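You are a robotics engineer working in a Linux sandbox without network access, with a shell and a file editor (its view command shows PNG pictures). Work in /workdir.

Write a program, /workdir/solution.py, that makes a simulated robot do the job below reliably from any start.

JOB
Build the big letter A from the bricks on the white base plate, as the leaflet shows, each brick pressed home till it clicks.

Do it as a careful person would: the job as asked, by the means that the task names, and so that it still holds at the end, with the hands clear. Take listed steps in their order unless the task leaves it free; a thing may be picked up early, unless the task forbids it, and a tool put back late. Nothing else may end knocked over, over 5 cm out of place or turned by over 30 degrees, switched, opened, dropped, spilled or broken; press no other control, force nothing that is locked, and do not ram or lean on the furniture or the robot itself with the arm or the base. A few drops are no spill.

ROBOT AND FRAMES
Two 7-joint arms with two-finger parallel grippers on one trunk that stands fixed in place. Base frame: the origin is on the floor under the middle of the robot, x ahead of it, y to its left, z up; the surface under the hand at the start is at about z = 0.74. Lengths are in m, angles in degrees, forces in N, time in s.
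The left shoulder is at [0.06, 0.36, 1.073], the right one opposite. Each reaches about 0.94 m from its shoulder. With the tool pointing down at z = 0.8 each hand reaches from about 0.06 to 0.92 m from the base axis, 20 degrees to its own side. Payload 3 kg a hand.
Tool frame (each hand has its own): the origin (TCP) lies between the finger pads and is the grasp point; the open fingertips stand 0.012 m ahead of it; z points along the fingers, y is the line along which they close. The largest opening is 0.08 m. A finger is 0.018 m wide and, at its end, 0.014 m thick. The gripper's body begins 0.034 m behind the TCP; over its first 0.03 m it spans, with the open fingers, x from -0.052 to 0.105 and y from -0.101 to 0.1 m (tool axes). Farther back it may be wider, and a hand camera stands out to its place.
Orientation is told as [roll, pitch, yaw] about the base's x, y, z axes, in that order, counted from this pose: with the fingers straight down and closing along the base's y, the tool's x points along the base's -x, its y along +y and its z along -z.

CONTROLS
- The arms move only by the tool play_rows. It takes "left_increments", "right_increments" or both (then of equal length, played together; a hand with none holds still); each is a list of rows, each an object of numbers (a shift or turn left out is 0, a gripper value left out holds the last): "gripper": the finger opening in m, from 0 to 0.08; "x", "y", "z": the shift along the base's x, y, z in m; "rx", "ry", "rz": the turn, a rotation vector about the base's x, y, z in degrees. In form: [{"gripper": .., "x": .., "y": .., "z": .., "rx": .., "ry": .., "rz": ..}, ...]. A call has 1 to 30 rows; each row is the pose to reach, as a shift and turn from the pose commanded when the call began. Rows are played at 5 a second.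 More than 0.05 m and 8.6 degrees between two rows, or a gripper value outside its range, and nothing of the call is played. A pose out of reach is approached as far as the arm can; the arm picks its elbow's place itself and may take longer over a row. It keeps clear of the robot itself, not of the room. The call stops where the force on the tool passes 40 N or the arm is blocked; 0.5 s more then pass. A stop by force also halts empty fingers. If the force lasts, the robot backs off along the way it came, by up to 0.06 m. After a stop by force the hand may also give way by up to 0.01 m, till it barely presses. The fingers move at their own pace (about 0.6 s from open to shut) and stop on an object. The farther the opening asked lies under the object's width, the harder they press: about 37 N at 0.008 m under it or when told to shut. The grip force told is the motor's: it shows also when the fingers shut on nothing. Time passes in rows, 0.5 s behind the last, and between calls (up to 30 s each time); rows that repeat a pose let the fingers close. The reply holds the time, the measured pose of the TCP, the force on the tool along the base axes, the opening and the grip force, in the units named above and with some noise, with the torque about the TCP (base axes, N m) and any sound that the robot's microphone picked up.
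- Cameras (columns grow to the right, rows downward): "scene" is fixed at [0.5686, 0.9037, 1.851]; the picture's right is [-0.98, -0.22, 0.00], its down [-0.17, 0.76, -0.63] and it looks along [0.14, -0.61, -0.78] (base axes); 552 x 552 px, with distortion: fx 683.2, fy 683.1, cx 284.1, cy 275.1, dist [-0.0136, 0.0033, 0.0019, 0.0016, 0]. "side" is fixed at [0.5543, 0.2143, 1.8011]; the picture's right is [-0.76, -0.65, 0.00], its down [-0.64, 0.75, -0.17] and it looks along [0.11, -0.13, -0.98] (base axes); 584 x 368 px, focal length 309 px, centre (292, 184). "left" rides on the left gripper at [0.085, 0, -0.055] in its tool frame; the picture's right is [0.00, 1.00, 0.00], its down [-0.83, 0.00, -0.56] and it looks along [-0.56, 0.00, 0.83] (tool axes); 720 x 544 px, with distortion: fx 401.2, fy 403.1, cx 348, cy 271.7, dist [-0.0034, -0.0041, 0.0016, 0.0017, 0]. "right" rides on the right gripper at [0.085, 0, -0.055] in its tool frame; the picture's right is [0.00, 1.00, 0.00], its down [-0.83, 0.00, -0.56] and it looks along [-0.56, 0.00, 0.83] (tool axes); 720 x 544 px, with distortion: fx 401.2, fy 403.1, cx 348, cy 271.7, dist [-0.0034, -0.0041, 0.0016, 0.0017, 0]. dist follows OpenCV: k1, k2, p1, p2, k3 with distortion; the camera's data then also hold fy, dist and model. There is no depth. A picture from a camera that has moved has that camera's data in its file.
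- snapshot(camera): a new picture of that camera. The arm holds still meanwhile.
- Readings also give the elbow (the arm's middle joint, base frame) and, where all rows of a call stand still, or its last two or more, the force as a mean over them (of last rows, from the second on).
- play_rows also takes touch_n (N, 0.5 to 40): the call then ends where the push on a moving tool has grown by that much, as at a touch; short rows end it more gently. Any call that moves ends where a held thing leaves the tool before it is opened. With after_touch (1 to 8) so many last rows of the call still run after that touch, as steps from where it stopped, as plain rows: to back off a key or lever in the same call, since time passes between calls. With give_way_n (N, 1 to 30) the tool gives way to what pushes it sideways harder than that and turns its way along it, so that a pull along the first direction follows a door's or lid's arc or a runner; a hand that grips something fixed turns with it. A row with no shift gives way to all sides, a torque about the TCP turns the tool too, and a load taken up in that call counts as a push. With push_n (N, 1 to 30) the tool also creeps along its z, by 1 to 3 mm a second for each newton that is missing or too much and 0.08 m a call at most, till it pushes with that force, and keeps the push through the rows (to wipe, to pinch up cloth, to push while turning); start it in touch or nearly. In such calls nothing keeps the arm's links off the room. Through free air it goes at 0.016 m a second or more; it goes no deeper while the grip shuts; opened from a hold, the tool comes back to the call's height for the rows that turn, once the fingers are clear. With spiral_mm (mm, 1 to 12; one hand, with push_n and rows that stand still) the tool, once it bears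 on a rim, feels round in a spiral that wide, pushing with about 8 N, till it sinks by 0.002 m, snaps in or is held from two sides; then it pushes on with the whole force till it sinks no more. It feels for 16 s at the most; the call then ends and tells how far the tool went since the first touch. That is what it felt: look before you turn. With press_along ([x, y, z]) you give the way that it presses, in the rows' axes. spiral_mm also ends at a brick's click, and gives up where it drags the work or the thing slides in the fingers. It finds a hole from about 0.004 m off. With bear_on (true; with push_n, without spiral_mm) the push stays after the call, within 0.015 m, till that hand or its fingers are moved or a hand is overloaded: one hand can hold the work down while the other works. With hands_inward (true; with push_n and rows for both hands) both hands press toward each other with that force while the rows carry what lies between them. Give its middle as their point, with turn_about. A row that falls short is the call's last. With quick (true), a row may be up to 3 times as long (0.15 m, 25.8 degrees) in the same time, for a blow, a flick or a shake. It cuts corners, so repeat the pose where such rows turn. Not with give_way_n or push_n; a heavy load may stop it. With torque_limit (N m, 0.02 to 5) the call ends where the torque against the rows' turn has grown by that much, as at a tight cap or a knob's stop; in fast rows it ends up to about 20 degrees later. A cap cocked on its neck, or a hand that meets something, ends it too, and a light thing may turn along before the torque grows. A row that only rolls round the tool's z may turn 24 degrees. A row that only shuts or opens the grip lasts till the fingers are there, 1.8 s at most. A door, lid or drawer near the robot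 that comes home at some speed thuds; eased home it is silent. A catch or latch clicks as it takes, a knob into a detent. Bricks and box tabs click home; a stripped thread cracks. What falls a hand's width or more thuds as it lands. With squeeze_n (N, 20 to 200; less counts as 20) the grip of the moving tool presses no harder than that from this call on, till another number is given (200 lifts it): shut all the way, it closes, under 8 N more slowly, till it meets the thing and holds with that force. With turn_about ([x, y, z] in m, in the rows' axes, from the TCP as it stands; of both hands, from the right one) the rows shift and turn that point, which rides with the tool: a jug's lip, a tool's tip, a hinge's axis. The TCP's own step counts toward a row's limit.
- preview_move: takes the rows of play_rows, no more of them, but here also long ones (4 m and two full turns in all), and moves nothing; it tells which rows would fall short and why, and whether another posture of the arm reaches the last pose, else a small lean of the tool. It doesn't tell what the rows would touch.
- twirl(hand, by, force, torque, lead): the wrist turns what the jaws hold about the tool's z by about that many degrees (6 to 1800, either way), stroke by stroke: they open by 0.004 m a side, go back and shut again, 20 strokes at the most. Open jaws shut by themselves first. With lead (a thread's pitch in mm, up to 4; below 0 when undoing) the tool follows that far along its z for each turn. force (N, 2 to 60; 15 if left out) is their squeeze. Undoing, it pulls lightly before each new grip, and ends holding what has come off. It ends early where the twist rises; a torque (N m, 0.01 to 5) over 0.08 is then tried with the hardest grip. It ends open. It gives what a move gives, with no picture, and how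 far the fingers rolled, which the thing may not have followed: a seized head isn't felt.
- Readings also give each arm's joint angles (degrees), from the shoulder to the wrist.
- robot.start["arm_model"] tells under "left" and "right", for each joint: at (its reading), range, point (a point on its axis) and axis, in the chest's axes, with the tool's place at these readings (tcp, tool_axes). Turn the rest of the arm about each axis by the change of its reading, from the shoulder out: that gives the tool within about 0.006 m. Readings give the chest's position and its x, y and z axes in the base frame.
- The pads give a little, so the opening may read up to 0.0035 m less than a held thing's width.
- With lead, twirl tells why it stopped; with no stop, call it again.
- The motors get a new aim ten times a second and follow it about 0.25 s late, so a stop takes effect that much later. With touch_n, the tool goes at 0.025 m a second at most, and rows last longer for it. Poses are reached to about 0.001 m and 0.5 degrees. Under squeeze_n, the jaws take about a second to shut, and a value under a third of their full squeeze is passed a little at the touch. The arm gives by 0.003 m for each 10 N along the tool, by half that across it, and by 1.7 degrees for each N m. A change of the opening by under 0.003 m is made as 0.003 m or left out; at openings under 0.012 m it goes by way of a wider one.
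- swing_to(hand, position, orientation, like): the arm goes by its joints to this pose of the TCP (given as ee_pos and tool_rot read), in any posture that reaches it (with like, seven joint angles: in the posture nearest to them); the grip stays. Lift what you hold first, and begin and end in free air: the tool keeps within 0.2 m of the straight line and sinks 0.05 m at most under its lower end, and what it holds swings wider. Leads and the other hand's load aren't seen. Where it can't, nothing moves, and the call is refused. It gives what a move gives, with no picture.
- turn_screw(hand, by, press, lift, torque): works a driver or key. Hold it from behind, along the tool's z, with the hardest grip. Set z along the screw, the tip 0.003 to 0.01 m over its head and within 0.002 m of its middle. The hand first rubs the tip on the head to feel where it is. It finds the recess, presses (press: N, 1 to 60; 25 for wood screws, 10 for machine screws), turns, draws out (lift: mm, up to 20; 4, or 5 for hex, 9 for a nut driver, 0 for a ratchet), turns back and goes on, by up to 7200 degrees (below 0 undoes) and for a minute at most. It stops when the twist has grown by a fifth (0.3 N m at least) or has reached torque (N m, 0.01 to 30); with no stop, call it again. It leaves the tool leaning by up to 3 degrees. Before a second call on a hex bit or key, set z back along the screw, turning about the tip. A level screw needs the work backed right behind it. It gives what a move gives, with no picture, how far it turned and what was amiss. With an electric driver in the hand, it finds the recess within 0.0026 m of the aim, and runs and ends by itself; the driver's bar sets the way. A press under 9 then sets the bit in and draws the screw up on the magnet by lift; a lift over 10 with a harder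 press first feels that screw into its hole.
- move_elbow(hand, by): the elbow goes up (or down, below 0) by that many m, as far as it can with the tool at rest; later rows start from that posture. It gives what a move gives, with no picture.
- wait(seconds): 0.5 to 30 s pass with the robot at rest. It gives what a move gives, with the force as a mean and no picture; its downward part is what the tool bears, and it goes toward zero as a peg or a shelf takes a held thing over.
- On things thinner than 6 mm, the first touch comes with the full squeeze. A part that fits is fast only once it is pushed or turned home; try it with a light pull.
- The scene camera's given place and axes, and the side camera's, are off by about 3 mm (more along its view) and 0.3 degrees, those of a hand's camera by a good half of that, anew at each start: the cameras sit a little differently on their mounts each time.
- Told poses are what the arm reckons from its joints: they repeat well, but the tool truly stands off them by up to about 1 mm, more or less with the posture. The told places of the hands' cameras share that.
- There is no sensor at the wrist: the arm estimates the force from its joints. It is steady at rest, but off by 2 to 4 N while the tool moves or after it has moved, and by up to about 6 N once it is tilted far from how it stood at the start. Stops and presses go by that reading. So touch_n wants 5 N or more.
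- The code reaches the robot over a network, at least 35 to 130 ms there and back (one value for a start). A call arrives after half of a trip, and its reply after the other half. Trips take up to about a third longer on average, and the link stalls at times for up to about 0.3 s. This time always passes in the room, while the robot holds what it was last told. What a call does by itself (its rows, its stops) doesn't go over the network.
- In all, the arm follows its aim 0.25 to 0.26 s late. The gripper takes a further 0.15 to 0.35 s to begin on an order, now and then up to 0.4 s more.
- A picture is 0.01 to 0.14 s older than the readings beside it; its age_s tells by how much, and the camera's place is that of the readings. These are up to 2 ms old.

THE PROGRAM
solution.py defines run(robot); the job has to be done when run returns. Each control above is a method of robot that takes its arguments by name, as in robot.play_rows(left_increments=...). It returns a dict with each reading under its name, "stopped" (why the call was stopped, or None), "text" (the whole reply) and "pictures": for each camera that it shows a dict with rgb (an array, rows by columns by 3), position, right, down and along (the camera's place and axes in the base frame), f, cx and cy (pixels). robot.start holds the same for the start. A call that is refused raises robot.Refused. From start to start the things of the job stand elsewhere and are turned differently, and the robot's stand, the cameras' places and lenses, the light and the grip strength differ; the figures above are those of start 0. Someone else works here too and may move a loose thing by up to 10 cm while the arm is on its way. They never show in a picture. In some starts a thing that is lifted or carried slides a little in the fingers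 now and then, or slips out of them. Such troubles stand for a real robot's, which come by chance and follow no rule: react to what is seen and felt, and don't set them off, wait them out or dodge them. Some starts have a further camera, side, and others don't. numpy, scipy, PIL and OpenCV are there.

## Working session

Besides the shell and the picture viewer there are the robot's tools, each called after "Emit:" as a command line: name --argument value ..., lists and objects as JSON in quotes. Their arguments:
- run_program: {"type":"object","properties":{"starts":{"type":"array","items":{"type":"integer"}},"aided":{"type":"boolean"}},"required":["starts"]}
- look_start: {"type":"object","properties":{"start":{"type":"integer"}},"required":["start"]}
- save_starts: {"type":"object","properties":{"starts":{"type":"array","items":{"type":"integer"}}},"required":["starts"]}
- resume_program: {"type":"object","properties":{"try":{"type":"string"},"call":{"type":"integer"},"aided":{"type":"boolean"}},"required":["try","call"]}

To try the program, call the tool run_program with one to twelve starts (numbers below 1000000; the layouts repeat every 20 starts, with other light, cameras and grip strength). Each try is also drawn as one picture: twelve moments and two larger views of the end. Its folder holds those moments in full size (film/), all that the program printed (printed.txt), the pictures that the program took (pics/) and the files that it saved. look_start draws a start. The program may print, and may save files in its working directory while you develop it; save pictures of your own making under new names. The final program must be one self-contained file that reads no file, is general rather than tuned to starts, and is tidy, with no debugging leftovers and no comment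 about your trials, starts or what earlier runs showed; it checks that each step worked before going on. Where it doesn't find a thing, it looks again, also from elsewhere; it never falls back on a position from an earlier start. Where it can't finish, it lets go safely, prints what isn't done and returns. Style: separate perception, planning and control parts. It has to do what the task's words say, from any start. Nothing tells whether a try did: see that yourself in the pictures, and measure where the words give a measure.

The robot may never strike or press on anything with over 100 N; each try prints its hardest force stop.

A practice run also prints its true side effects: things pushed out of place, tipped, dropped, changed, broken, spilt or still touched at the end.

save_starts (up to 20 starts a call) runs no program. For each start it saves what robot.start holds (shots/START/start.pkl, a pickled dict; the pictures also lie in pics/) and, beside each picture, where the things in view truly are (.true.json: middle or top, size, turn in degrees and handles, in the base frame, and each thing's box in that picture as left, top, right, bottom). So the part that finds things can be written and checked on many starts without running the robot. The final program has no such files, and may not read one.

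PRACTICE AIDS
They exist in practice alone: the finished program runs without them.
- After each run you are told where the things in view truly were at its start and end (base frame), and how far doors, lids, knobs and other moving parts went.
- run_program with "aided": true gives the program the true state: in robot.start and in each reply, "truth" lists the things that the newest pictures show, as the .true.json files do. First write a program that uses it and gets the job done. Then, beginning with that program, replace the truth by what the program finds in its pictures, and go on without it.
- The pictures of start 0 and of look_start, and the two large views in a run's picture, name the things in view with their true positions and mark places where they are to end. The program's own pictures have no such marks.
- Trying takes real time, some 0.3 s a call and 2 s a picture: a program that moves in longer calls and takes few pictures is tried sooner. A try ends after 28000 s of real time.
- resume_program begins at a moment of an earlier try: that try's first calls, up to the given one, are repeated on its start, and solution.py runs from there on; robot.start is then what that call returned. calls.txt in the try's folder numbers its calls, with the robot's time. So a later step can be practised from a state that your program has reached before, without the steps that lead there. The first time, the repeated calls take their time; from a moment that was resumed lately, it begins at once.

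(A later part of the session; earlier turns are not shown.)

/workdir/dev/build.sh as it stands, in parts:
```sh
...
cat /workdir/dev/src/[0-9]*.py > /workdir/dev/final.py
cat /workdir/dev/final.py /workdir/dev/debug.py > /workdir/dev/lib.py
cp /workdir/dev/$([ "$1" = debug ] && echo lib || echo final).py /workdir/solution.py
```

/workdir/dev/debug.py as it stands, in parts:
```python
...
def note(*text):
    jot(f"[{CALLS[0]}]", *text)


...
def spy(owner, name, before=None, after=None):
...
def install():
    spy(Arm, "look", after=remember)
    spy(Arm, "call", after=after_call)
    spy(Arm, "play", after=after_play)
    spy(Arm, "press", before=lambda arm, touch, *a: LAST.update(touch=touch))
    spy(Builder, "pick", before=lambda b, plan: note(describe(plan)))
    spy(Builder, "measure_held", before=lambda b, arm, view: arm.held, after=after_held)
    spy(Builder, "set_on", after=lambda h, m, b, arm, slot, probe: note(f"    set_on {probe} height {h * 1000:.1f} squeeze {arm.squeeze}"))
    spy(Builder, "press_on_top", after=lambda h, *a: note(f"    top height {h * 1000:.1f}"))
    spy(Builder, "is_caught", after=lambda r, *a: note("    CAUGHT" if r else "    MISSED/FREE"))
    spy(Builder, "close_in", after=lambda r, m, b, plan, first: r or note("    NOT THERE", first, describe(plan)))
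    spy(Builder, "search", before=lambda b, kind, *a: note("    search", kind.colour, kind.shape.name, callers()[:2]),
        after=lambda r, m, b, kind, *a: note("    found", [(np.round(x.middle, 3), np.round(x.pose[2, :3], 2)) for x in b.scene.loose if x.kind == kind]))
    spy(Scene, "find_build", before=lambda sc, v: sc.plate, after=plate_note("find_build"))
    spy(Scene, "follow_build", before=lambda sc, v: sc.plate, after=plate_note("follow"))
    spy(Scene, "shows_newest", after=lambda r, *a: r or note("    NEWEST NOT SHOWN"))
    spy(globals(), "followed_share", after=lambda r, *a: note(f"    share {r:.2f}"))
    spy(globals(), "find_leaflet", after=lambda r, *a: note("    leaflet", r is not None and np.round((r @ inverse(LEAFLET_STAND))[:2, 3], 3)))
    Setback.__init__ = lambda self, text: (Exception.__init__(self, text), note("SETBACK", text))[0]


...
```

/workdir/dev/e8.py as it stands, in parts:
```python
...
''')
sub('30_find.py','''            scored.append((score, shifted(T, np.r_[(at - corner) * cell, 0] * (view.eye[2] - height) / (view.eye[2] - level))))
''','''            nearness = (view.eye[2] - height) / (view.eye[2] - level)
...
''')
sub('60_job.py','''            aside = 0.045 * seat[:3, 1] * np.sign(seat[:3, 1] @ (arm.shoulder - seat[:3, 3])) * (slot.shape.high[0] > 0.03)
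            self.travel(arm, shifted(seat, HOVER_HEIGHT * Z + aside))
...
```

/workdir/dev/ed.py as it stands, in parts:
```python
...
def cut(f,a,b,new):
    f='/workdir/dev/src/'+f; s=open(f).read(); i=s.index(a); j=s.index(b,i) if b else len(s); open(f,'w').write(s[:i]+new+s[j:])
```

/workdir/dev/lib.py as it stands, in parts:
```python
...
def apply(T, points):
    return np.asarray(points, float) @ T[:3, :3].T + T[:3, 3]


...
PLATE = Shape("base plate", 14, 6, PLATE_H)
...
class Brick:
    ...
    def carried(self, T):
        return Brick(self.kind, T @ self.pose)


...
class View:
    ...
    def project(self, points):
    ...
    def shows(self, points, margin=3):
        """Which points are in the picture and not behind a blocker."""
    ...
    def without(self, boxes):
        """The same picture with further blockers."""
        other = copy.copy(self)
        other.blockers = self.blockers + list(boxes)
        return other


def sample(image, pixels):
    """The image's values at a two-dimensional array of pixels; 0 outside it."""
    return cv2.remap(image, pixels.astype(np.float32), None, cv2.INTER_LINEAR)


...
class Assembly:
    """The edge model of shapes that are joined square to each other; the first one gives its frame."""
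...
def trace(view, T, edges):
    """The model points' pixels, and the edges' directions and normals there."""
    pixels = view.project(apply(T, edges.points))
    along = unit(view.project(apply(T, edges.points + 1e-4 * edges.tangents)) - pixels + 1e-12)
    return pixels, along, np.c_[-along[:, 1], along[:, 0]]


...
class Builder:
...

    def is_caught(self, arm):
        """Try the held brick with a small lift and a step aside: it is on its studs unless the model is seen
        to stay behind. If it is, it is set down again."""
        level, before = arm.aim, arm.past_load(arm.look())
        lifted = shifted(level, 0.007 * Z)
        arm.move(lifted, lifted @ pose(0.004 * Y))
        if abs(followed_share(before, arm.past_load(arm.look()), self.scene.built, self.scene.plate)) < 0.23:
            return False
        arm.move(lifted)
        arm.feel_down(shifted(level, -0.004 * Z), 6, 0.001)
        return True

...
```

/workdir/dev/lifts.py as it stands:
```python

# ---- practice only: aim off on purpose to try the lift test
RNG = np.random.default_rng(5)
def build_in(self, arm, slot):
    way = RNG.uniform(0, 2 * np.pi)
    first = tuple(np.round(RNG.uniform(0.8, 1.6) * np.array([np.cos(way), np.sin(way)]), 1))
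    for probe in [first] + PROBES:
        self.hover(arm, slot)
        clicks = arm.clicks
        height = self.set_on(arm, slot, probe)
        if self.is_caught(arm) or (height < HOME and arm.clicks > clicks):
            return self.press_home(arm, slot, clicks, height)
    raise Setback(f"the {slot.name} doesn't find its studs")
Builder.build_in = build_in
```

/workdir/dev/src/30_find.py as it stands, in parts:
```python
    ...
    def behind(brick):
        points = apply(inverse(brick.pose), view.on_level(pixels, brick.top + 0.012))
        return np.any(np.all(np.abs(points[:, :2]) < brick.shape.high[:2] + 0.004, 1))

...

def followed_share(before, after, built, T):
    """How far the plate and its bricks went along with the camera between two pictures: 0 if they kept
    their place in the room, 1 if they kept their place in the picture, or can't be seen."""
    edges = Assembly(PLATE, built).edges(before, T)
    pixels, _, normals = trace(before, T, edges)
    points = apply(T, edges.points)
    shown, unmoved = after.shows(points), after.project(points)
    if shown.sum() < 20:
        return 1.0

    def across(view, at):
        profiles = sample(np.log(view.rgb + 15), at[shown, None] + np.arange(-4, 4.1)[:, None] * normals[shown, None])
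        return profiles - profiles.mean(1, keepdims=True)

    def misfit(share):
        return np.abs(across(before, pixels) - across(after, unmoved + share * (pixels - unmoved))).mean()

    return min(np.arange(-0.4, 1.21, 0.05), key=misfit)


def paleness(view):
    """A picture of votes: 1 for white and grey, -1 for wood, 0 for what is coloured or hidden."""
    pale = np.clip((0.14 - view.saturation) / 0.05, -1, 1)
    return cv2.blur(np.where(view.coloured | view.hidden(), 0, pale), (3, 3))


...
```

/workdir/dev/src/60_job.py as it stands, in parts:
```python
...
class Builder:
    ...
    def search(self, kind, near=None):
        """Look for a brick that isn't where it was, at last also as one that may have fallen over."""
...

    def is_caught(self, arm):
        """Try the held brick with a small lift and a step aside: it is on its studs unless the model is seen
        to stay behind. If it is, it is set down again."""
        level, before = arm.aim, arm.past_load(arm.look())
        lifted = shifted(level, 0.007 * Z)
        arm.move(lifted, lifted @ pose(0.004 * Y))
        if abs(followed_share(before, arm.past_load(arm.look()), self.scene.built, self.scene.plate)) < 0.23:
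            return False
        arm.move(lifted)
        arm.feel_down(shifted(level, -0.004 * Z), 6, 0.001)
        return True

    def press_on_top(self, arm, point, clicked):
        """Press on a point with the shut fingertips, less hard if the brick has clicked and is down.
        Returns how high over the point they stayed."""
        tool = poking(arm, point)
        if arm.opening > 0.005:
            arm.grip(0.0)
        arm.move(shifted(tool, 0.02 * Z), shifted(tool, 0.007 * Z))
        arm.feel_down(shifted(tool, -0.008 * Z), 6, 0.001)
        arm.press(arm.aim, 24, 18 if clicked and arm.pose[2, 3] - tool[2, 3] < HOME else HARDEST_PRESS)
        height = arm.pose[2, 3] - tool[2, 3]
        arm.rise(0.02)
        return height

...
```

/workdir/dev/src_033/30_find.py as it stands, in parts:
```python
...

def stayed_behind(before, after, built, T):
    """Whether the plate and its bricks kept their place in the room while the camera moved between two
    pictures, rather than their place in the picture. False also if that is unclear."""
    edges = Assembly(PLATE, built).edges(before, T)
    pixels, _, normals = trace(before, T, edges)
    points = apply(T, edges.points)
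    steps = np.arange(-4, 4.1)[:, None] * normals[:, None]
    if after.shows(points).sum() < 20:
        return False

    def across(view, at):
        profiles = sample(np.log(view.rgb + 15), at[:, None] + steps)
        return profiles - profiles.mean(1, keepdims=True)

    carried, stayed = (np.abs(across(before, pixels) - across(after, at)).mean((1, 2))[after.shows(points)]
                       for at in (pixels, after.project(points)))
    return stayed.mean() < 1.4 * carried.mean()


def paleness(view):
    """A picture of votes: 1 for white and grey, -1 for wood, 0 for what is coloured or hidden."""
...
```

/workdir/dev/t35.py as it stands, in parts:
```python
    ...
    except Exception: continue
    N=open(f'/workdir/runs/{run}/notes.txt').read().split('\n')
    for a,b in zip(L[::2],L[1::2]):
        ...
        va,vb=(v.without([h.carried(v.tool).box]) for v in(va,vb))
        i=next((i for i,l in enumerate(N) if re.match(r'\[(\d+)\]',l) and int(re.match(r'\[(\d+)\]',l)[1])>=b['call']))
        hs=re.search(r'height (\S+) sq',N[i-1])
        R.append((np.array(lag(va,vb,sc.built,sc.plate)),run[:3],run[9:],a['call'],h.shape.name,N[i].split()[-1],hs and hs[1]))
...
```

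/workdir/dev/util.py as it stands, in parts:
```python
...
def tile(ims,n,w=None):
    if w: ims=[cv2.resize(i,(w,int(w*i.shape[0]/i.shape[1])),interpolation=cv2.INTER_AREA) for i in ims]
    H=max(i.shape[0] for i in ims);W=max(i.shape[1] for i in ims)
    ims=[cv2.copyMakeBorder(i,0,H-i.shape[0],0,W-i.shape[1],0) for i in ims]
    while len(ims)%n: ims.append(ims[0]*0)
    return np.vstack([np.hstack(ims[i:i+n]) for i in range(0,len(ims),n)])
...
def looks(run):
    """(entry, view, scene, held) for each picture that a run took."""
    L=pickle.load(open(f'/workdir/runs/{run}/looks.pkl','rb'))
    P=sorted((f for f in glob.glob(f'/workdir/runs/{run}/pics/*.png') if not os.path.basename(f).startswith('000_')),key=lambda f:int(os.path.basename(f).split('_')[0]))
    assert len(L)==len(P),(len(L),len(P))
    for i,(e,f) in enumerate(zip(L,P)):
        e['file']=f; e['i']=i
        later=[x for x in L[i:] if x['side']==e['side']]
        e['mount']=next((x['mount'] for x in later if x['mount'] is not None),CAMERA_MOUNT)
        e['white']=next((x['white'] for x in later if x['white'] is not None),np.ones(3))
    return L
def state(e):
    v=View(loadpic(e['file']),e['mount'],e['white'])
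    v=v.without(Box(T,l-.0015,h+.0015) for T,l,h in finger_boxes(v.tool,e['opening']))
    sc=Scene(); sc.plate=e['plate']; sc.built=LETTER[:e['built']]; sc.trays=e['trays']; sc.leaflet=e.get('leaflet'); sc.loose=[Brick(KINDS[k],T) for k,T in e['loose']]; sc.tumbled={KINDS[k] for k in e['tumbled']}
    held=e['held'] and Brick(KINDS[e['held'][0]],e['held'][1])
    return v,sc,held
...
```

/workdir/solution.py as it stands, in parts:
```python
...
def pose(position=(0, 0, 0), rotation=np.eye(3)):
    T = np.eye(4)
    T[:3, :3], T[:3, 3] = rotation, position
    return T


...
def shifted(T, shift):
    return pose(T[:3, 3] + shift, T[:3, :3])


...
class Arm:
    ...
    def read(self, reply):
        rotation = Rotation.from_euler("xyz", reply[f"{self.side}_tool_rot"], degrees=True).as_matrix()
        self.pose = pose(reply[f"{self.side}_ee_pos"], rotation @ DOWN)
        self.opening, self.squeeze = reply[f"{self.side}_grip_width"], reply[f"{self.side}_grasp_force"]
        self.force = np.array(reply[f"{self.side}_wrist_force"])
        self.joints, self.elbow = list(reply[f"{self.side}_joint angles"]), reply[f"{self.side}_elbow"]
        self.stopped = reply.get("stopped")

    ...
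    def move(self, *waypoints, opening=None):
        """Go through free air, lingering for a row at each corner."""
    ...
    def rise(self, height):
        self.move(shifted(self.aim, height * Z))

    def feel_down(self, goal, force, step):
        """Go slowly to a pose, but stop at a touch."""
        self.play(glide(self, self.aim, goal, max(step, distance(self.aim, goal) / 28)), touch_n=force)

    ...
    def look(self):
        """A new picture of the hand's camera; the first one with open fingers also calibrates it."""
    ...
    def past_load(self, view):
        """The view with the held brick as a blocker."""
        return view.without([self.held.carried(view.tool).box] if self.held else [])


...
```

Emit:
run_program --starts '[94,80,90,92]'

```text
start 94: the program ran to its end; ended at 734 s after 615 calls; force stops 1, the hardest at 56 N; side effects: none; picture: runs/034_start94/film.png
truly, at the start (base frame, m): white base plate middle [0.768, 0.067, 0.745], turned 142.0 degrees; blue two-by-three brick middle [0.723, -0.284, 0.757], turned -33.0 degrees; blue two-by-three brick middle [0.596, -0.228, 0.757], turned -65.0 degrees; orange two-by-three brick middle [0.727, -0.358, 0.757], turned -70.0 degrees; orange two-by-three brick middle [0.591, 0.416, 0.757], turned -87.0 degrees; red two-by-three brick middle [0.622, -0.306, 0.757], turned -73.0 degrees; red two-by-three brick middle [0.676, -0.202, 0.757], turned -65.0 degrees; green two-by-three brick middle [0.693, 0.262, 0.757], turned -78.0 degrees; green two-by-three brick middle [0.6, 0.334, 0.757], turned -79.0 degrees; yellow two-by-ten brick middle [0.763, 0.385, 0.757], turned -84.0 degrees; blue two-by-three brick middle [0.665, 0.348, 0.757], turned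 53.0 degrees; blue two-by-three brick middle [0.674, 0.425, 0.757], turned -81.0 degrees; orange two-by-three brick middle [0.807, -0.332, 0.757], turned -78.0 degrees; orange two-by-three brick middle [0.647, -0.384, 0.757], turned -71.0 degrees; pink two-by-six brick middle [0.766, -0.208, 0.757], turned -75.0 degrees; pink two-by-two sloped brick middle [0.609, 0.253, 0.757], turned -78.0 degrees
truly, at the end (base frame, m): white base plate middle [0.775, 0.058, 0.745], turned 141.0 degrees; blue two-by-three brick middle [0.744, 0.083, 0.854], turned -39.0 degrees; blue two-by-three brick middle [0.806, 0.033, 0.854], turned -39.0 degrees; orange two-by-three brick middle [0.744, 0.083, 0.873], turned -39.0 degrees; orange two-by-three brick middle [0.831, 0.013, 0.777], turned -39.0 degrees; red two-by-three brick middle [0.819, 0.023, 0.796], turned -39.0 degrees; red two-by-three brick middle [0.732, 0.094, 0.796], turned -39.0 degrees; green two-by-three brick middle [0.732, 0.093, 0.816], turned -39.0 degrees; green two-by-three brick middle [0.819, 0.023, 0.816], turned -39.0 degrees; yellow two-by-ten brick middle [0.775, 0.058, 0.835], turned -39.0 degrees; blue two-by-three brick middle [0.831, 0.013, 0.758], turned 141.0 degrees; blue two-by-three brick middle [0.719, 0.104, 0.758], turned -39.0 degrees; orange two-by-three brick middle [0.806, 0.033, 0.873], turned -39.0 degrees; orange two-by-three brick middle [0.719, 0.104, 0.777], turned -39.0 degrees; pink two-by-six brick middle [0.775, 0.058, 0.893], turned -39.0 degrees; pink two-by-two sloped brick middle [0.787, 0.048, 0.912], turned -39.0 degrees
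Setback: no way was found to take a yellow 2x10 brick.
Setback: the pink 2x6 brick can't be built in as it is held.
The letter A is built.

start 80: the program ran to its end; ended at 769 s after 675 calls; force stops 1, the hardest at 40 N; side effects: none; picture: runs/034_start80/film.png
truly, at the start (base frame, m): white base plate middle [0.741, 0.082, 0.745], turned 36.0 degrees; blue two-by-three brick middle [0.707, -0.214, 0.757], turned -108.0 degrees; blue two-by-three brick middle [0.641, -0.117, 0.757], turned -95.0 degrees; orange two-by-three brick middle [0.709, -0.315, 0.757], turned -117.0 degrees; orange two-by-three brick middle [0.582, 0.445, 0.757], turned -90.0 degrees; red two-by-three brick middle [0.625, -0.197, 0.757], turned -103.0 degrees; red two-by-three brick middle [0.724, -0.134, 0.757], turned -95.0 degrees; green two-by-three brick middle [0.676, 0.287, 0.757], turned -81.0 degrees; green two-by-three brick middle [0.587, 0.363, 0.757], turned -82.0 degrees; yellow two-by-ten brick middle [0.753, 0.406, 0.757], turned -87.0 degrees; blue two-by-three brick middle [0.671, 0.369, 0.757], turned -87.0 degrees; blue two-by-three brick middle [0.666, 0.45, 0.757], turned -84.0 degrees; orange two-by-three brick middle [0.773, -0.312, 0.757], turned -108.0 degrees; orange two-by-three brick middle [0.608, -0.278, 0.757], turned -101.0 degrees; pink two-by-six brick middle [0.799, -0.184, 0.757], turned -105.0 degrees; pink two-by-two sloped brick middle [0.593, 0.281, 0.757], turned -81.0 degrees
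truly, at the end (base frame, m): white base plate middle [0.748, 0.084, 0.745], turned 35.0 degrees; blue two-by-three brick middle [0.781, 0.107, 0.854], turned -145.0 degrees; blue two-by-three brick middle [0.807, 0.126, 0.758], turned 35.0 degrees; orange two-by-three brick middle [0.807, 0.126, 0.777], turned -145.0 degrees; orange two-by-three brick middle [0.69, 0.042, 0.777], turned -145.0 degrees; red two-by-three brick middle [0.703, 0.051, 0.796], turned -145.0 degrees; red two-by-three brick middle [0.794, 0.116, 0.796], turned 35.0 degrees; green two-by-three brick middle [0.794, 0.116, 0.816], turned 36.0 degrees; green two-by-three brick middle [0.703, 0.051, 0.816], turned -145.0 degrees; yellow two-by-ten brick middle [0.748, 0.084, 0.835], turned -145.0 degrees; blue two-by-three brick middle [0.69, 0.042, 0.758], turned -145.0 degrees; blue two-by-three brick middle [0.716, 0.061, 0.854], turned -144.0 degrees; orange two-by-three brick middle [0.781, 0.107, 0.873], turned -145.0 degrees; orange two-by-three brick middle [0.716, 0.061, 0.873], turned -145.0 degrees; pink two-by-six brick middle [0.748, 0.084, 0.893], turned -145.0 degrees; pink two-by-two sloped brick middle [0.735, 0.075, 0.912], turned -145.0 degrees
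The letter A is built.

start 90: the program ran to its end; ended at 808 s after 749 calls; force stops 0; side effects: none; picture: runs/034_start90/film.png
truly, at the start (base frame, m): white base plate middle [0.536, 0.05, 0.745], turned 156.0 degrees; blue two-by-three brick middle [0.553, -0.242, 0.757], turned 1.0 degrees; blue two-by-three brick middle [0.46, -0.179, 0.757], turned -86.0 degrees; orange two-by-three brick middle [0.524, -0.357, 0.757], turned -23.0 degrees; orange two-by-three brick middle [0.461, 0.429, 0.757], turned -98.0 degrees; red two-by-three brick middle [0.455, -0.261, 0.757], turned -94.0 degrees; red two-by-three brick middle [0.544, -0.184, 0.757], turned -87.0 degrees; green two-by-three brick middle [0.532, 0.259, 0.757], turned -89.0 degrees; green two-by-three brick middle [0.454, 0.348, 0.757], turned -90.0 degrees; yellow two-by-ten brick middle [0.625, 0.366, 0.757], turned -95.0 degrees; blue two-by-three brick middle [0.565, 0.338, 0.757], turned -136.0 degrees; blue two-by-three brick middle [0.545, 0.422, 0.757], turned -92.0 degrees; orange two-by-three brick middle [0.618, -0.352, 0.757], turned -99.0 degrees; orange two-by-three brick middle [0.45, -0.343, 0.757], turned -92.0 degrees; pink two-by-six brick middle [0.626, -0.222, 0.757], turned -96.0 degrees; pink two-by-two sloped brick middle [0.448, 0.266, 0.757], turned -89.0 degrees
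truly, at the end (base frame, m): white base plate middle [0.54, 0.047, 0.745], turned 157.0 degrees; blue two-by-three brick middle [0.577, 0.031, 0.854], turned 157.0 degrees; blue two-by-three brick middle [0.503, 0.062, 0.854], turned -23.0 degrees; orange two-by-three brick middle [0.503, 0.062, 0.873], turned -23.0 degrees; orange two-by-three brick middle [0.607, 0.019, 0.777], turned -23.0 degrees; red two-by-three brick middle [0.489, 0.069, 0.797], turned -23.0 degrees; red two-by-three brick middle [0.592, 0.025, 0.797], turned -23.0 degrees; green two-by-three brick middle [0.489, 0.068, 0.816], turned -23.0 degrees; green two-by-three brick middle [0.592, 0.025, 0.816], turned -23.0 degrees; yellow two-by-ten brick middle [0.54, 0.046, 0.835], turned -23.0 degrees; blue two-by-three brick middle [0.607, 0.019, 0.758], turned 157.0 degrees; blue two-by-three brick middle [0.474, 0.075, 0.758], turned -23.0 degrees; orange two-by-three brick middle [0.577, 0.031, 0.873], turned -23.0 degrees; orange two-by-three brick middle [0.474, 0.075, 0.777], turned -23.0 degrees; pink two-by-six brick middle [0.54, 0.046, 0.893], turned -23.0 degrees; pink two-by-two sloped brick middle [0.555, 0.04, 0.912], turned -23.0 degrees
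Setback: the yellow 2x10 brick didn't go down its studs.
The letter A is built.

start 92: the program ran to its end; ended at 675 s after 602 calls; force stops 0; side effects: none; picture: runs/034_start92/film.png
truly, at the start (base frame, m): white base plate middle [0.57, 0.054, 0.745], turned -83.0 degrees; blue two-by-three brick middle [0.504, -0.269, 0.757], turned -28.0 degrees; blue two-by-three brick middle [0.434, -0.189, 0.757], turned -77.0 degrees; orange two-by-three brick middle [0.549, -0.359, 0.757], turned -45.0 degrees; orange two-by-three brick middle [0.465, 0.429, 0.757], turned -101.0 degrees; red two-by-three brick middle [0.442, -0.27, 0.757], turned -85.0 degrees; red two-by-three brick middle [0.517, -0.18, 0.757], turned -77.0 degrees; green two-by-three brick middle [0.528, 0.256, 0.757], turned -91.0 degrees; green two-by-three brick middle [0.455, 0.348, 0.757], turned -92.0 degrees; yellow two-by-ten brick middle [0.625, 0.359, 0.757], turned -97.0 degrees; blue two-by-three brick middle [0.511, 0.345, 0.757], turned -179.0 degrees; blue two-by-three brick middle [0.548, 0.419, 0.757], turned -95.0 degrees; orange two-by-three brick middle [0.618, -0.334, 0.757], turned -90.0 degrees; orange two-by-three brick middle [0.451, -0.352, 0.757], turned -83.0 degrees; pink two-by-six brick middle [0.604, -0.204, 0.757], turned -87.0 degrees; pink two-by-two sloped brick middle [0.445, 0.266, 0.757], turned -92.0 degrees
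truly, at the end (base frame, m): white base plate middle [0.572, 0.054, 0.745], turned -83.0 degrees; blue two-by-three brick middle [0.58, -0.018, 0.758], turned 97.0 degrees; blue two-by-three brick middle [0.567, 0.093, 0.854], turned -83.0 degrees; orange two-by-three brick middle [0.567, 0.093, 0.873], turned 97.0 degrees; orange two-by-three brick middle [0.58, -0.018, 0.777], turned -83.0 degrees; red two-by-three brick middle [0.565, 0.109, 0.796], turned -83.0 degrees; red two-by-three brick middle [0.579, -0.002, 0.796], turned -83.0 degrees; green two-by-three brick middle [0.565, 0.109, 0.816], turned -83.0 degrees; green two-by-three brick middle [0.579, -0.002, 0.816], turned -83.0 degrees; yellow two-by-ten brick middle [0.572, 0.054, 0.835], turned -83.0 degrees; blue two-by-three brick middle [0.563, 0.125, 0.758], turned 97.0 degrees; blue two-by-three brick middle [0.577, 0.014, 0.854], turned -83.0 degrees; orange two-by-three brick middle [0.577, 0.014, 0.873], turned -83.0 degrees; orange two-by-three brick middle [0.563, 0.125, 0.777], turned -83.0 degrees; pink two-by-six brick middle [0.572, 0.054, 0.893], turned -83.0 degrees; pink two-by-two sloped brick middle [0.574, 0.038, 0.912], turned -83.0 degrees
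The letter A is built.
```

```bash
cd /workdir/runs; for r in 034_*; do echo == $r; grep -E "set_on \(|share|CAUGHT|MISSED|SETBACK|STOP|BUILD|LAY" $r/notes.txt | awk '/BUILD|LAY/{printf "\n%s %s %s |", $1,$2,$3; next} /set_on/{printf " h%s", $(NF-2); next} /share/{printf " s%s", $NF; next} /CAUGHT/{printf " C;"; next} /MISSED/{printf " M;"; next} {printf " <%s>", substr($0,1,110)}'; echo; done
```

```text
== 034_start80

[25] blue 2x3 | h4.0 s-0.00 M; h0.1 s1.00 C;
[65] blue 2x3 | h4.1 s-0.00 M; h0.4 s1.00 C;
[105] orange 2x3 | h4.2 s0.10 M; h-0.1 s1.00 C;
[146] orange 2x3 |
[164] orange 2x3 | h3.5 s-0.00 M; h0.5 s1.00 C;
[204] red 2x3 | h4.4 s-0.00 M; h0.1 s1.00 C;
[244] red 2x3 | h4.2 s0.05 M; h0.1 s1.00 C;
[286] green 2x3 | hreadings h4.2 s-0.00 M; h0.1 s1.00 C;
[327] green 2x3 | h4.3 s0.05 M; h0.1 s1.00 C;
[368] yellow 2x10 | h4.3 s0.05 M; h2.7 s1.00 C;
[434] blue 2x3 | h0.2 s1.00 C;
[465] NOT THERE |
[473] blue 2x3 | h-0.1 s1.00 C;
[501] orange 2x3 | h0.4 s1.00 C;
[528] orange 2x3 | h0.0 s1.00 C;
[556] pink 2x6 | h4.5 s-0.00 M; h0.2 s1.00 C;
[610] pink sloped | h0.9 s1.00 C;
[638] pink sloped | h4.5 s-0.00 M; h0.4 s1.00 C;
== 034_start90

[24] blue 2x3 | h3.9 s-0.00 M; h0.2 s1.00 C;
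[65] blue 2x3 | h4.0 s-0.00 M; h-0.2 s1.00 C;
[106] orange 2x3 | h3.6 s-0.00 M; h0.2 s1.00 C;
[148] orange 2x3 | h0.2 s1.00 C;
[175] red 2x3 | h4.5 s-0.00 M; h0.6 s1.00 C;
[215] red 2x3 | h3.7 s0.05 M; h0.1 s1.00 C;
[259] NOT THERE |
[267] green 2x3 | h4.5 s-0.00 M; h0.5 s1.00 C;
[307] green 2x3 | h4.2 s-0.00 M; h0.3 s1.00 C;
[347] yellow 2x10 | h4.9 s-0.40 C; <[409] SETBACK the yellow 2x10 brick didn't go down its studs>
[417] yellow 2x10 | s0.05 M; h5.3 s0.20 M; h4.4 s1.00 C;
[479] blue 2x3 | h-0.3 s1.00 C;
[507] blue 2x3 | h4.1 s-0.00 M; h0.8 s1.00 C;
[547] orange 2x3 | h3.7 s0.05 M; h0.3 s1.00 C;
[587] orange 2x3 | h0.2 s1.00 C;
[614] pink 2x6 | h4.5 s-0.00 M; h-0.0 s1.00 C;
[665] pink sloped | h4.3 s0.05 M; h0.6 s1.00 C;
[711] pink sloped | h4.7 s-0.00 M; h0.5 s1.00 C;
== 034_start92

[21] blue 2x3 | h4.4 s-0.05 M; h0.2 s1.00 C;
[67] blue 2x3 | h-0.2 s1.00 C;
[95] orange 2x3 | h0.1 s1.00 C;
[124] orange 2x3 | h0.1 s1.00 C;
[150] red 2x3 | h4.6 s-0.00 M; h0.3 s1.00 C;
[190] red 2x3 | h0.1 s1.00 C;
[218] green 2x3 | h4.0 s-0.00 M; h0.1 s1.00 C;
[259] green 2x3 | h4.0 s-0.05 M; h0.2 s1.00 C;
[299] yellow 2x10 | h5.2 s-0.05 M; h2.8 s1.00 C;
[358] blue 2x3 | h0.4 s1.00 C;
[386] blue 2x3 | h0.3 s1.00 C;
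[415] orange 2x3 | h0.5 s1.00 C;
[443] orange 2x3 | h4.5 s-0.00 M; h0.1 s1.00 C;
[483] pink 2x6 | h4.5 s-0.05 M; h0.5 s1.00 C;
[535] pink sloped | h0.5 s1.00 C;
[564] pink sloped | h3.8 s-0.05 M; h-0.1 s1.00 C;
== 034_start94

[55] blue 2x3 | h4.1 s-0.05 M; h0.1 s1.00 C;
[95] blue 2x3 | h-0.1 s1.00 C;
[123] orange 2x3 | h0.2 s1.00 C;
[152] orange 2x3 | h0.1 s1.00 C;
[179] red 2x3 | h4.9 s-0.00 M; h0.0 s1.00 C;
[219] red 2x3 | h0.1 s1.00 C;
[248] green 2x3 | h3.7 s0.05 M; h0.3 s1.00 C;
[290] green 2x3 | hreadings h-0.1 s1.00 C; <[320] SETBACK no way was found to take a yellow 2x10 brick>
[329] yellow 2x10 | h3.2 s1.00 C;
[376] blue 2x3 | h0.5 s1.00 C;
[406] blue 2x3 | h-0.2 s1.00 C;
[433] orange 2x3 | h0.2 s1.00 C;
[461] orange 2x3 | h3.5 s-0.00 M; h-0.0 s1.00 C;
[502] pink 2x6 | <[505] SETBACK the pink 2x6 brick can't be built in as it is held>
[520] pink 2x6 | h0.5 s1.00 C;
[563] pink sloped | h0.6 s1.00 C;
[591] pink sloped | h0.4 s1.00 C;
```

```bash
cd /workdir/dev; export OMP_NUM_THREADS=1 OPENBLAS_NUM_THREADS=1; sed -n '/^\[347\]/,/^\[479\]/p' ../runs/034_start90/notes.txt | cut -c1-170; cat > t36.py <<'EOF'
from util import *
run=sys.argv[1]; lo,hi=map(int,sys.argv[2:4])
L=[e for e in looks(run) if e['by']=='is_caught']
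ims=[]
for a,b in zip(L[::2],L[1::2]):
    if not lo<=a['call']<=hi: continue
    (va,sc,h),(vb,_,_)=state(a),state(b)
    va,vb=(v.without([h.carried(v.tool).box]) for v in(va,vb))
    edges = Assembly(PLATE, sc.built).edges(va, sc.plate)
    pixels, _, normals = trace(va, sc.plate, edges)
    points = apply(sc.plate, edges.points)
    shown, unmoved = vb.shows(points), vb.project(points)
    def across(view, at):
        profiles = sample(np.log(view.rgb + 15), at[shown, None] + np.arange(-4, 4.1)[:, None] * normals[shown, None])
        return profiles - profiles.mean(1, keepdims=True)
    S=np.arange(-0.8,1.21,0.1)
    print(a['call'],shown.sum(),np.array([100*np.abs(across(va, pixels) - across(vb, unmoved + s * (pixels - unmoved))).mean() for s in S]).round(1))
    for v,p in ((va,pixels),(vb,unmoved)):
        im=np.clip(v.rgb[:,:,::-1],0,255).astype(np.uint8).copy()
        for q in p[shown]: cv2.circle(im,tuple(np.round(q).astype(int)),1,(255,0,255),-1)
        ims.append(im)
cv2.imwrite('a.png',tile(ims,2))
EOF
python t36.py 034_start90 347 450
```

```text
[347] yellow 2x10 brick: left BUILD cost 0.2 open 0.056 hold [ 0.  0. 18.] from [0.625 0.365 0.762] tilt 0 to [0.541 0.05  0.841] tilt 0
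[353]     follow 0.91 430 [-0.5 -0.5 -1.2]
    set_on   [ 0.5 -0.3  1.7] [-2.7  3.5 29.7] 
    set_on   [ 0.6 -0.4  1.6] [-3.7  3.5 32.7] 
    set_on   [ 0.6 -0.2  1.6] [-2.1  2.2  1.1] 
[359]     set_on (np.float64(-0.9), np.float64(0.7)) height 4.9 squeeze 37.4
[362]     share -0.40
[364]     CAUGHT
    press_on [-0.3  0.3 -0.1] [-3.3  3.1 20. ] 
    press_on [-0.2  0.3 -0.1] [-6.4  5.1 28.1] 
    press_on [-0.1  0.2 -0.1] [-5.8  4.7 36.1] 
    press_on [-0.1  0.9  0.1] [-0.3  2.4  0.3] 
[374]     top height 5.1
    press_on [-0.3 -0.2 -0.1] [-0.1  2.5 21.7] 
    press_on [-0.3 -0.3 -0.1] [-3.3  4.7 31.3] 
    press_on [-0.3 -0.3 -0.1] [-3.7  3.5 35.3] 
    press_on [-0.9 -0.1  0. ] [-1.   0.6  1. ] 
[381]     top height 5.4
    press_on [-0.1  0.1 -0.1] [-2.3  2.7 20.4] 
    press_on [-0.1  0.1 -0.1] [-5.2  4.6 28.6] 
    press_on [ 0.   0.  -0.1] [-4.5  5.5 36.4] 
    press_on [0.  0.2 0. ] [1.1 1.1 0.9] 
[388]     top height 5.0
    press_on [ 0.1 -0.1 -0.1] [-0.7  2.2 20.6] 
    press_on [ 0.1 -0.2 -0.1] [-3.7  4.5 30.1] 
    press_on [ 0.2 -0.2 -0.1] [-5.   3.9 36.6] 
    press_on [ 0.2 -0.2  0. ] [-0.9  0.3  0. ] 
[395]     top height 5.5
    press_on [-0.1  0.5 -0.1] [-2.1  0.7 19.8] 
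    press_on [-0.1  0.4 -0.1] [-5.8  3.2 29.9] 
    press_on [ 0.1  0.4 -0.1] [-7.5  3.  34.7] 
    press_on [-0.2  1.1  0. ] [-0.9  2.1  1. ] 
[402]     top height 4.9
    press_on [ 0.4 -0.4  0. ] [-4.2  1.6 21.2] 
    press_on [ 0.4 -0.4 -0.1] [-4.5  3.9 30. ] 
    press_on [ 0.4 -0.4 -0.1] [-5.8  2.9 36.4] 
    press_on [ 0.5 -0.4  0. ] [-2.  -0.1 -0.3] 
[409]     top height 5.3
[409] SETBACK the yellow 2x10 brick didn't go down its studs
[417] yellow 2x10 brick: left BUILD cost 0.2 open 0.056 hold [ 0.  0. 18.] from [0.544 0.049 0.845] tilt 0 to [0.54 0.05 0.84] tilt 0
[423]     share 0.05
[423]     MISSED/FREE
[425]     follow 0.92 477 [ 1.  -0.8 -0.1]
    set_on   [ 0.7 -0.4  2.1] [-0.5  1.4 30.1] 
    set_on   [ 0.7 -0.5  2. ] [-1.3  2.3 33.6] 
    set_on   [ 0.7 -0.3  2. ] [-0.2  0.4 -0.6] 
[431]     set_on (np.float64(-0.4), np.float64(-0.8)) height 5.3 squeeze 38.2
[434]     share 0.20
[434]     MISSED/FREE
[436]     follow 0.91 402 [-0.7  0.6  0.1]
    set_on   [ 0.3 -0.3  0.8] [-4.4  3.2 27.9] 
    set_on   [ 0.3 -0.3  0.7] [-5.3  3.9 33.4] 
    set_on   [ 0.1 -0.2  1.1] [-2.1  1.9 -2.8] 
[442]     set_on (0, 0) height 4.4 squeeze 37.1
[445]     share 1.00
[447]     CAUGHT
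    press_on [-0.3 -0.2 -1.2] [ 0.5  1.9 17.2] 
    press_on [-0.1  0.  -2. ] [-2.2  3.2 27.7] 
    press_on [ 0.  -0.1 -2. ] [-3.9  4.5 34.5] 
    press_on [-0.7  0.  -2.1] [-1.5  0.6  0.2] 
[457]     top height 1.4
    press_on [-0.7  0.  -2.2] [-2.5  2.3 16.9] 
    press_on [-0.5 -0.2 -2.8] [-2.6  4.1 27.7] 
    press_on [-0.5 -0.3 -2.8] [-4.8  5.8 34.5] 
    press_on [-0.5 -0.5 -2.7] [-1.3  0.7  0.4] 
[464]     top height 1.5
[467]     heard click in ['play', 'press', 'press_on_top']
    press_on [-0.2  0.1 -0.5] [ 0.1  1.8 18.2] 
    press_on [-0.9  0.5 -0.5] [-1.6  0.8 -1.2] 
[469]     top height 0.8
[470]     follow 0.98 677 [ 1.3 -1.6  0.8]
[479] blue 2x3 brick: right BUILD cost 0.2 open 0.056 hold [ 0.  0. 18.] from [ 0.554 -0.242  0.762] tilt 0 to [0.578 0.032 0.86 ] tilt 0
360 236 [18.3 16.5 14.6 13.7 13.7 14.7 16.6 19.1 22.  26.  28.9 30.8 32.  32.3 32.5 32.6 32.1 31.4 30.8 30.5 29.9]
421 87 [21.8 21.7 21.2 20.5 19.9 19.3 18.2 16.7 14.8 14.6 16.  17.4 18.6 19.5 19.6 19.4 18.4 17.  15.4 18.  21.6]
432 166 [33.2 32.2 30.8 29.2 27.2 25.  21.5 17.8 13.9 10.7  9.1  9.9 13.3 17.6 21.  24.3 26.3 27.6 28.7 29.2 29.5]
443 227 [15.6 16.2 16.9 17.6 17.9 18.2 18.3 18.3 18.  17.6 17.3 16.8 15.8 14.9 13.8 12.   9.   5.2  1.4  4.9  8.5]
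```

View /workdir/dev/a.png

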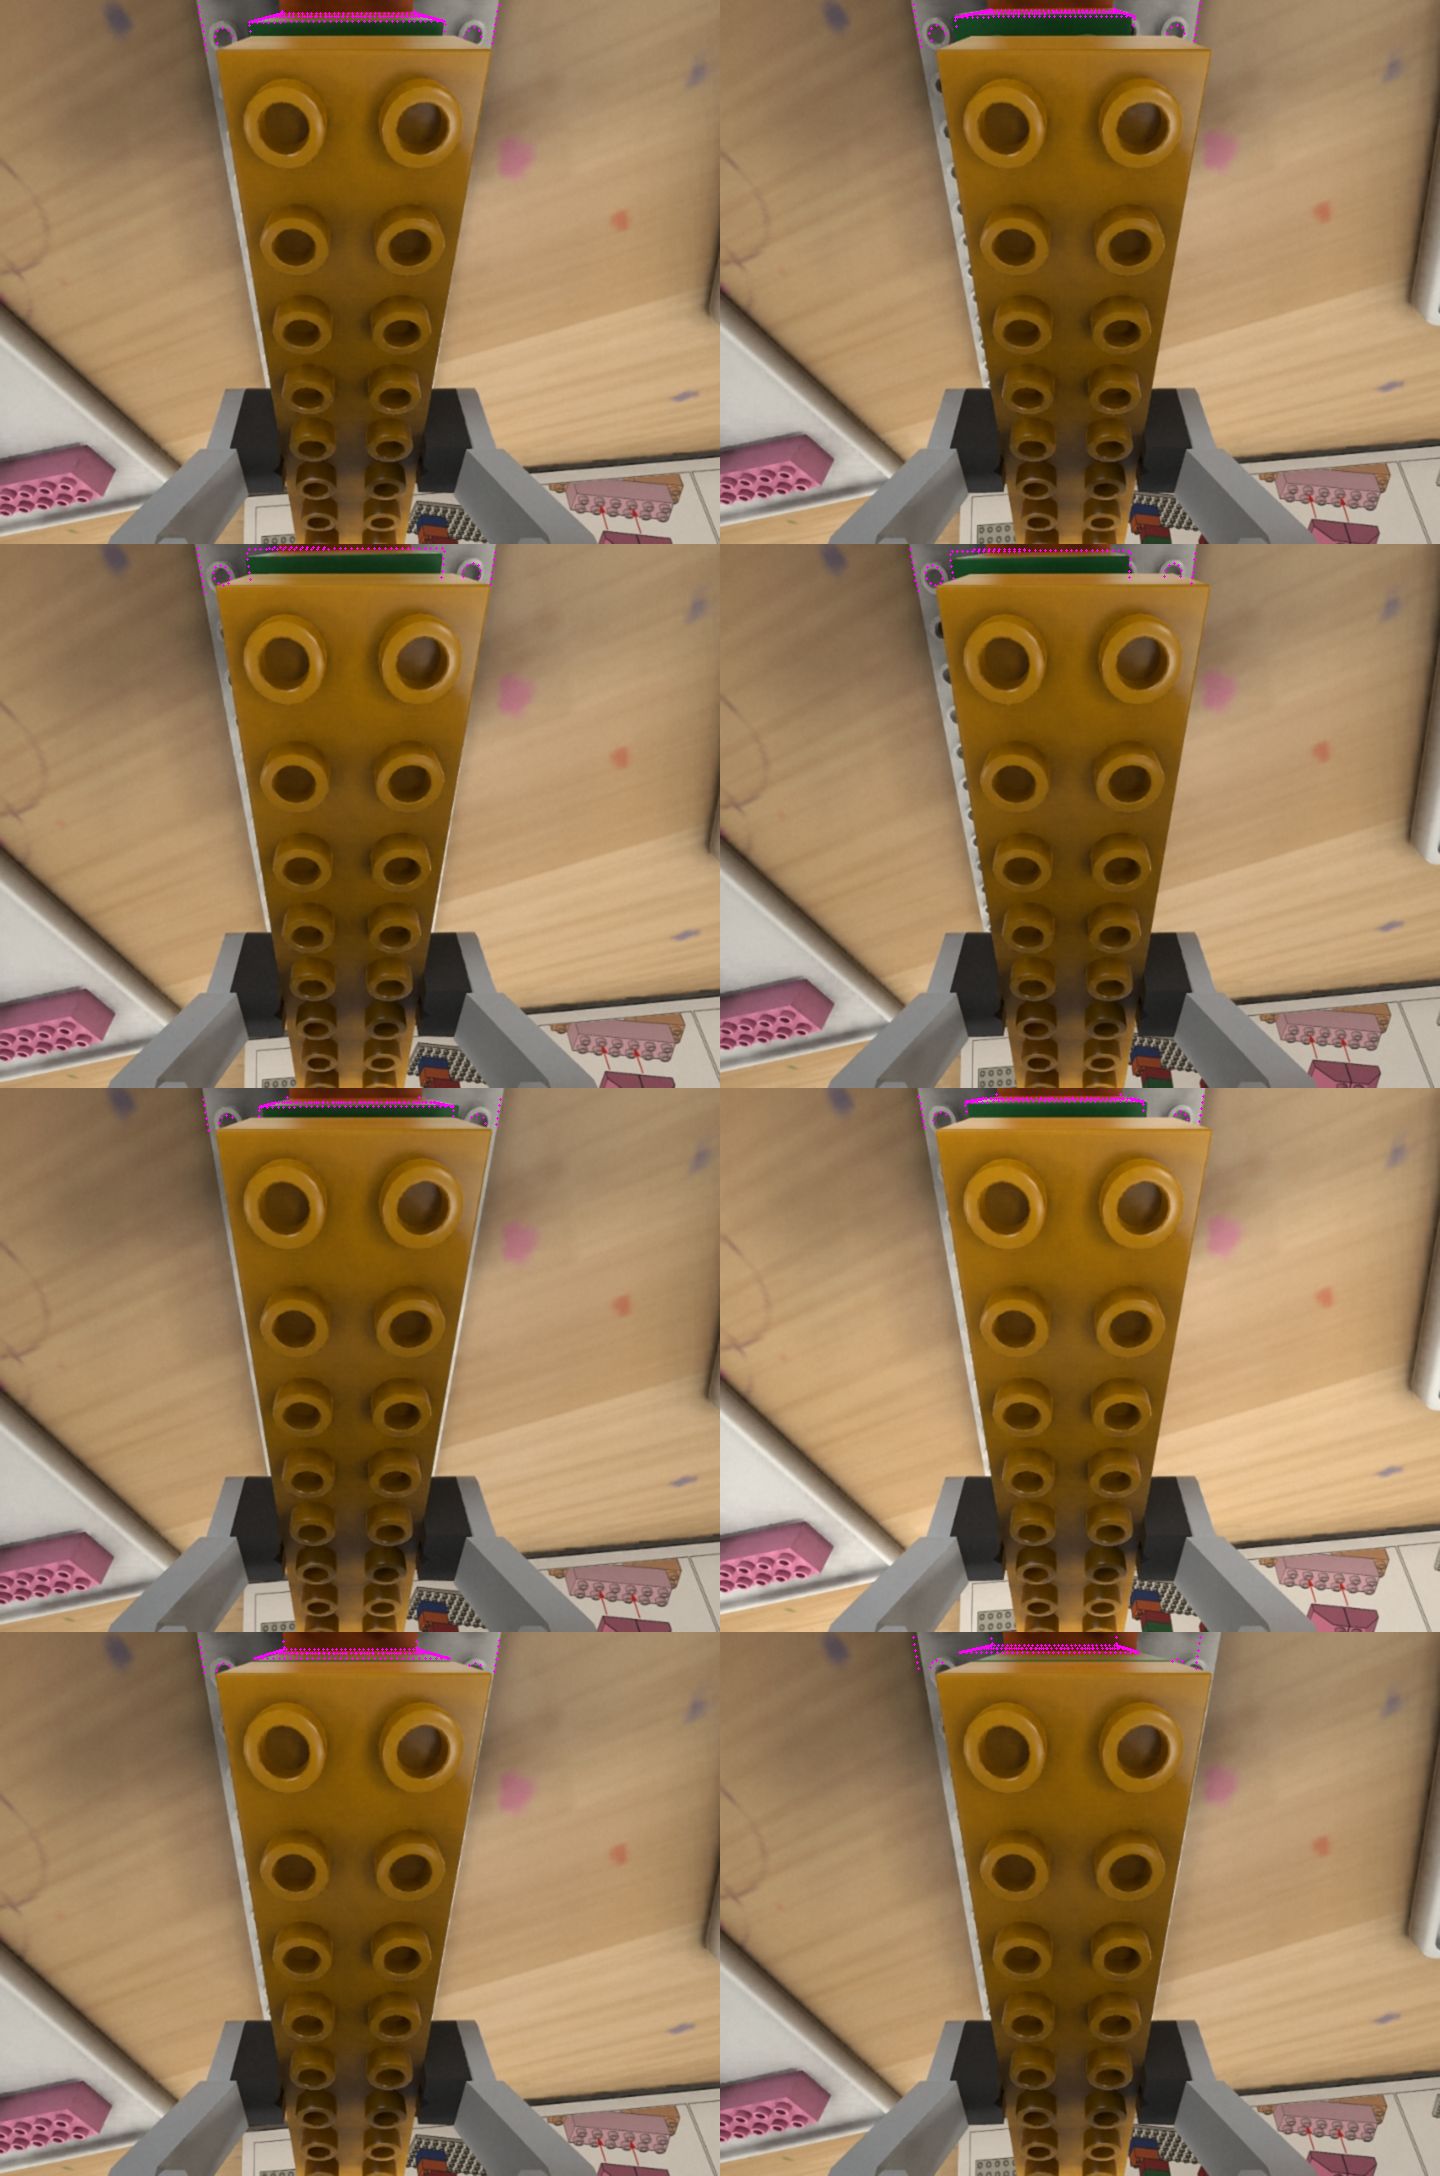

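```bash
cd /workdir/dev; python - <<'EOF'
from ed import *
cut('30_find.py','def followed_share(','def paleness(','''def stayed_behind(before, after, built, T):
    """Whether the plate and its bricks kept their place in the room while the camera moved between two
    pictures, rather than their place in the picture. False also if that is unclear."""
    edges = Assembly(PLATE, built).edges(before, T)
    pixels, _, normals = trace(before, T, edges)
    points = apply(T, edges.points)
    shown = after.shows(points)
    if shown.sum() < 20:
        return False

    def across(view, at):
        profiles = sample(np.log(view.rgb + 15), at[shown, None] + np.arange(-4, 4.1)[:, None] * normals[shown, None])
        return profiles - profiles.mean(1, keepdims=True)

    carried, stayed = (np.abs(across(before, pixels) - across(after, at)).mean()
                       for at in (pixels, after.project(points)))
    return stayed < 0.8 * carried


''')
cut('60_job.py','    def is_caught(','    def press_on_top(','''    def is_caught(self, arm):
        """Try the held brick with a small lift and a step aside: it is on its studs unless the model is seen
        to stay behind. If it is, it is set down again."""
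        level = arm.aim
        arm.rise(0.007)
        lifted, before = arm.aim, arm.past_load(arm.look())
        arm.move(lifted @ pose(0.004 * Y))
        if stayed_behind(before, arm.past_load(arm.look()), self.scene.built, self.scene.plate):
            return False
        arm.move(lifted)
        arm.feel_down(shifted(level, -0.004 * Z), 6, 0.001)
        return True

''')
s=open('debug.py').read()
s=s.replace('''    spy(globals(), "followed_share", after=lambda r, *a: note(f"    share {r:.2f}"))
''','')
open('debug.py','w').write(s)
EOF
cat > t37.py <<'EOF'
from util import *
import re
def scores(before,after,built,T):
    edges = Assembly(PLATE, built).edges(before, T)
    pixels, _, normals = trace(before, T, edges)
    points = apply(T, edges.points)
    shown = after.shows(points)
    def across(view, at):
        profiles = sample(np.log(view.rgb + 15), at[shown, None] + np.arange(-4, 4.1)[:, None] * normals[shown, None])
        return profiles - profiles.mean(1, keepdims=True)
    c,s=(100*np.abs(across(before, pixels) - across(after, at)).mean() for at in (pixels, after.project(points)))
    return s/c,s,c,shown.sum()
R=[]
for run in sorted(os.path.basename(r) for p in sys.argv[1:] for r in glob.glob('/workdir/runs/'+p)):
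    try: L=[e for e in looks(run) if e['by']=='is_caught']
    except Exception: continue
    N=open(f'/workdir/runs/{run}/notes.txt').read().split('\n')
    for a,b in zip(L[::2],L[1::2]):
        (va,sc,h),(vb,_,_)=state(a),state(b)
        va,vb=(v.without([h.carried(v.tool).box]) for v in(va,vb))
        i=next((i for i,l in enumerate(N) if re.match(r'\[(\d+)\]',l) and int(re.match(r'\[(\d+)\]',l)[1])>=b['call']))
        hs=re.search(r'height (\S+) sq',N[i-1])
        R.append((np.array(scores(va,vb,sc.built,sc.plate)),run[:3],run[9:],a['call'],h.shape.name,N[i].split()[-1],hs and hs[1]))
R.sort(key=lambda r:r[0][0])
print(len(R),'missed',sum(r[0][0]<0.8 for r in R))
m=[r for r in R if r[0][0]<0.8]; c=[r for r in R if r[0][0]>=0.8]
for r in m[:2]+m[-6:]: print(*r)
print('--')
for r in c[:6]+c[-1:]: print(*r)
print('-- long')
for r in R:
    if r[4]=='2x10': print(*r)
EOF
sed -i 's/RNG = np.random.default_rng(5)/RNG = np.random.default_rng()/; s/RNG.uniform(0.8, 1.6)/RNG.uniform(0.7, 1.5)/; s/for probe in \[first\] + PROBES:/for probe in [first] * (1 + (slot.shape is LONG)) + PROBES:/' lifts.py
bash build.sh debug; cat lifts.py >> ../solution.py
```

```text
(no output)
```

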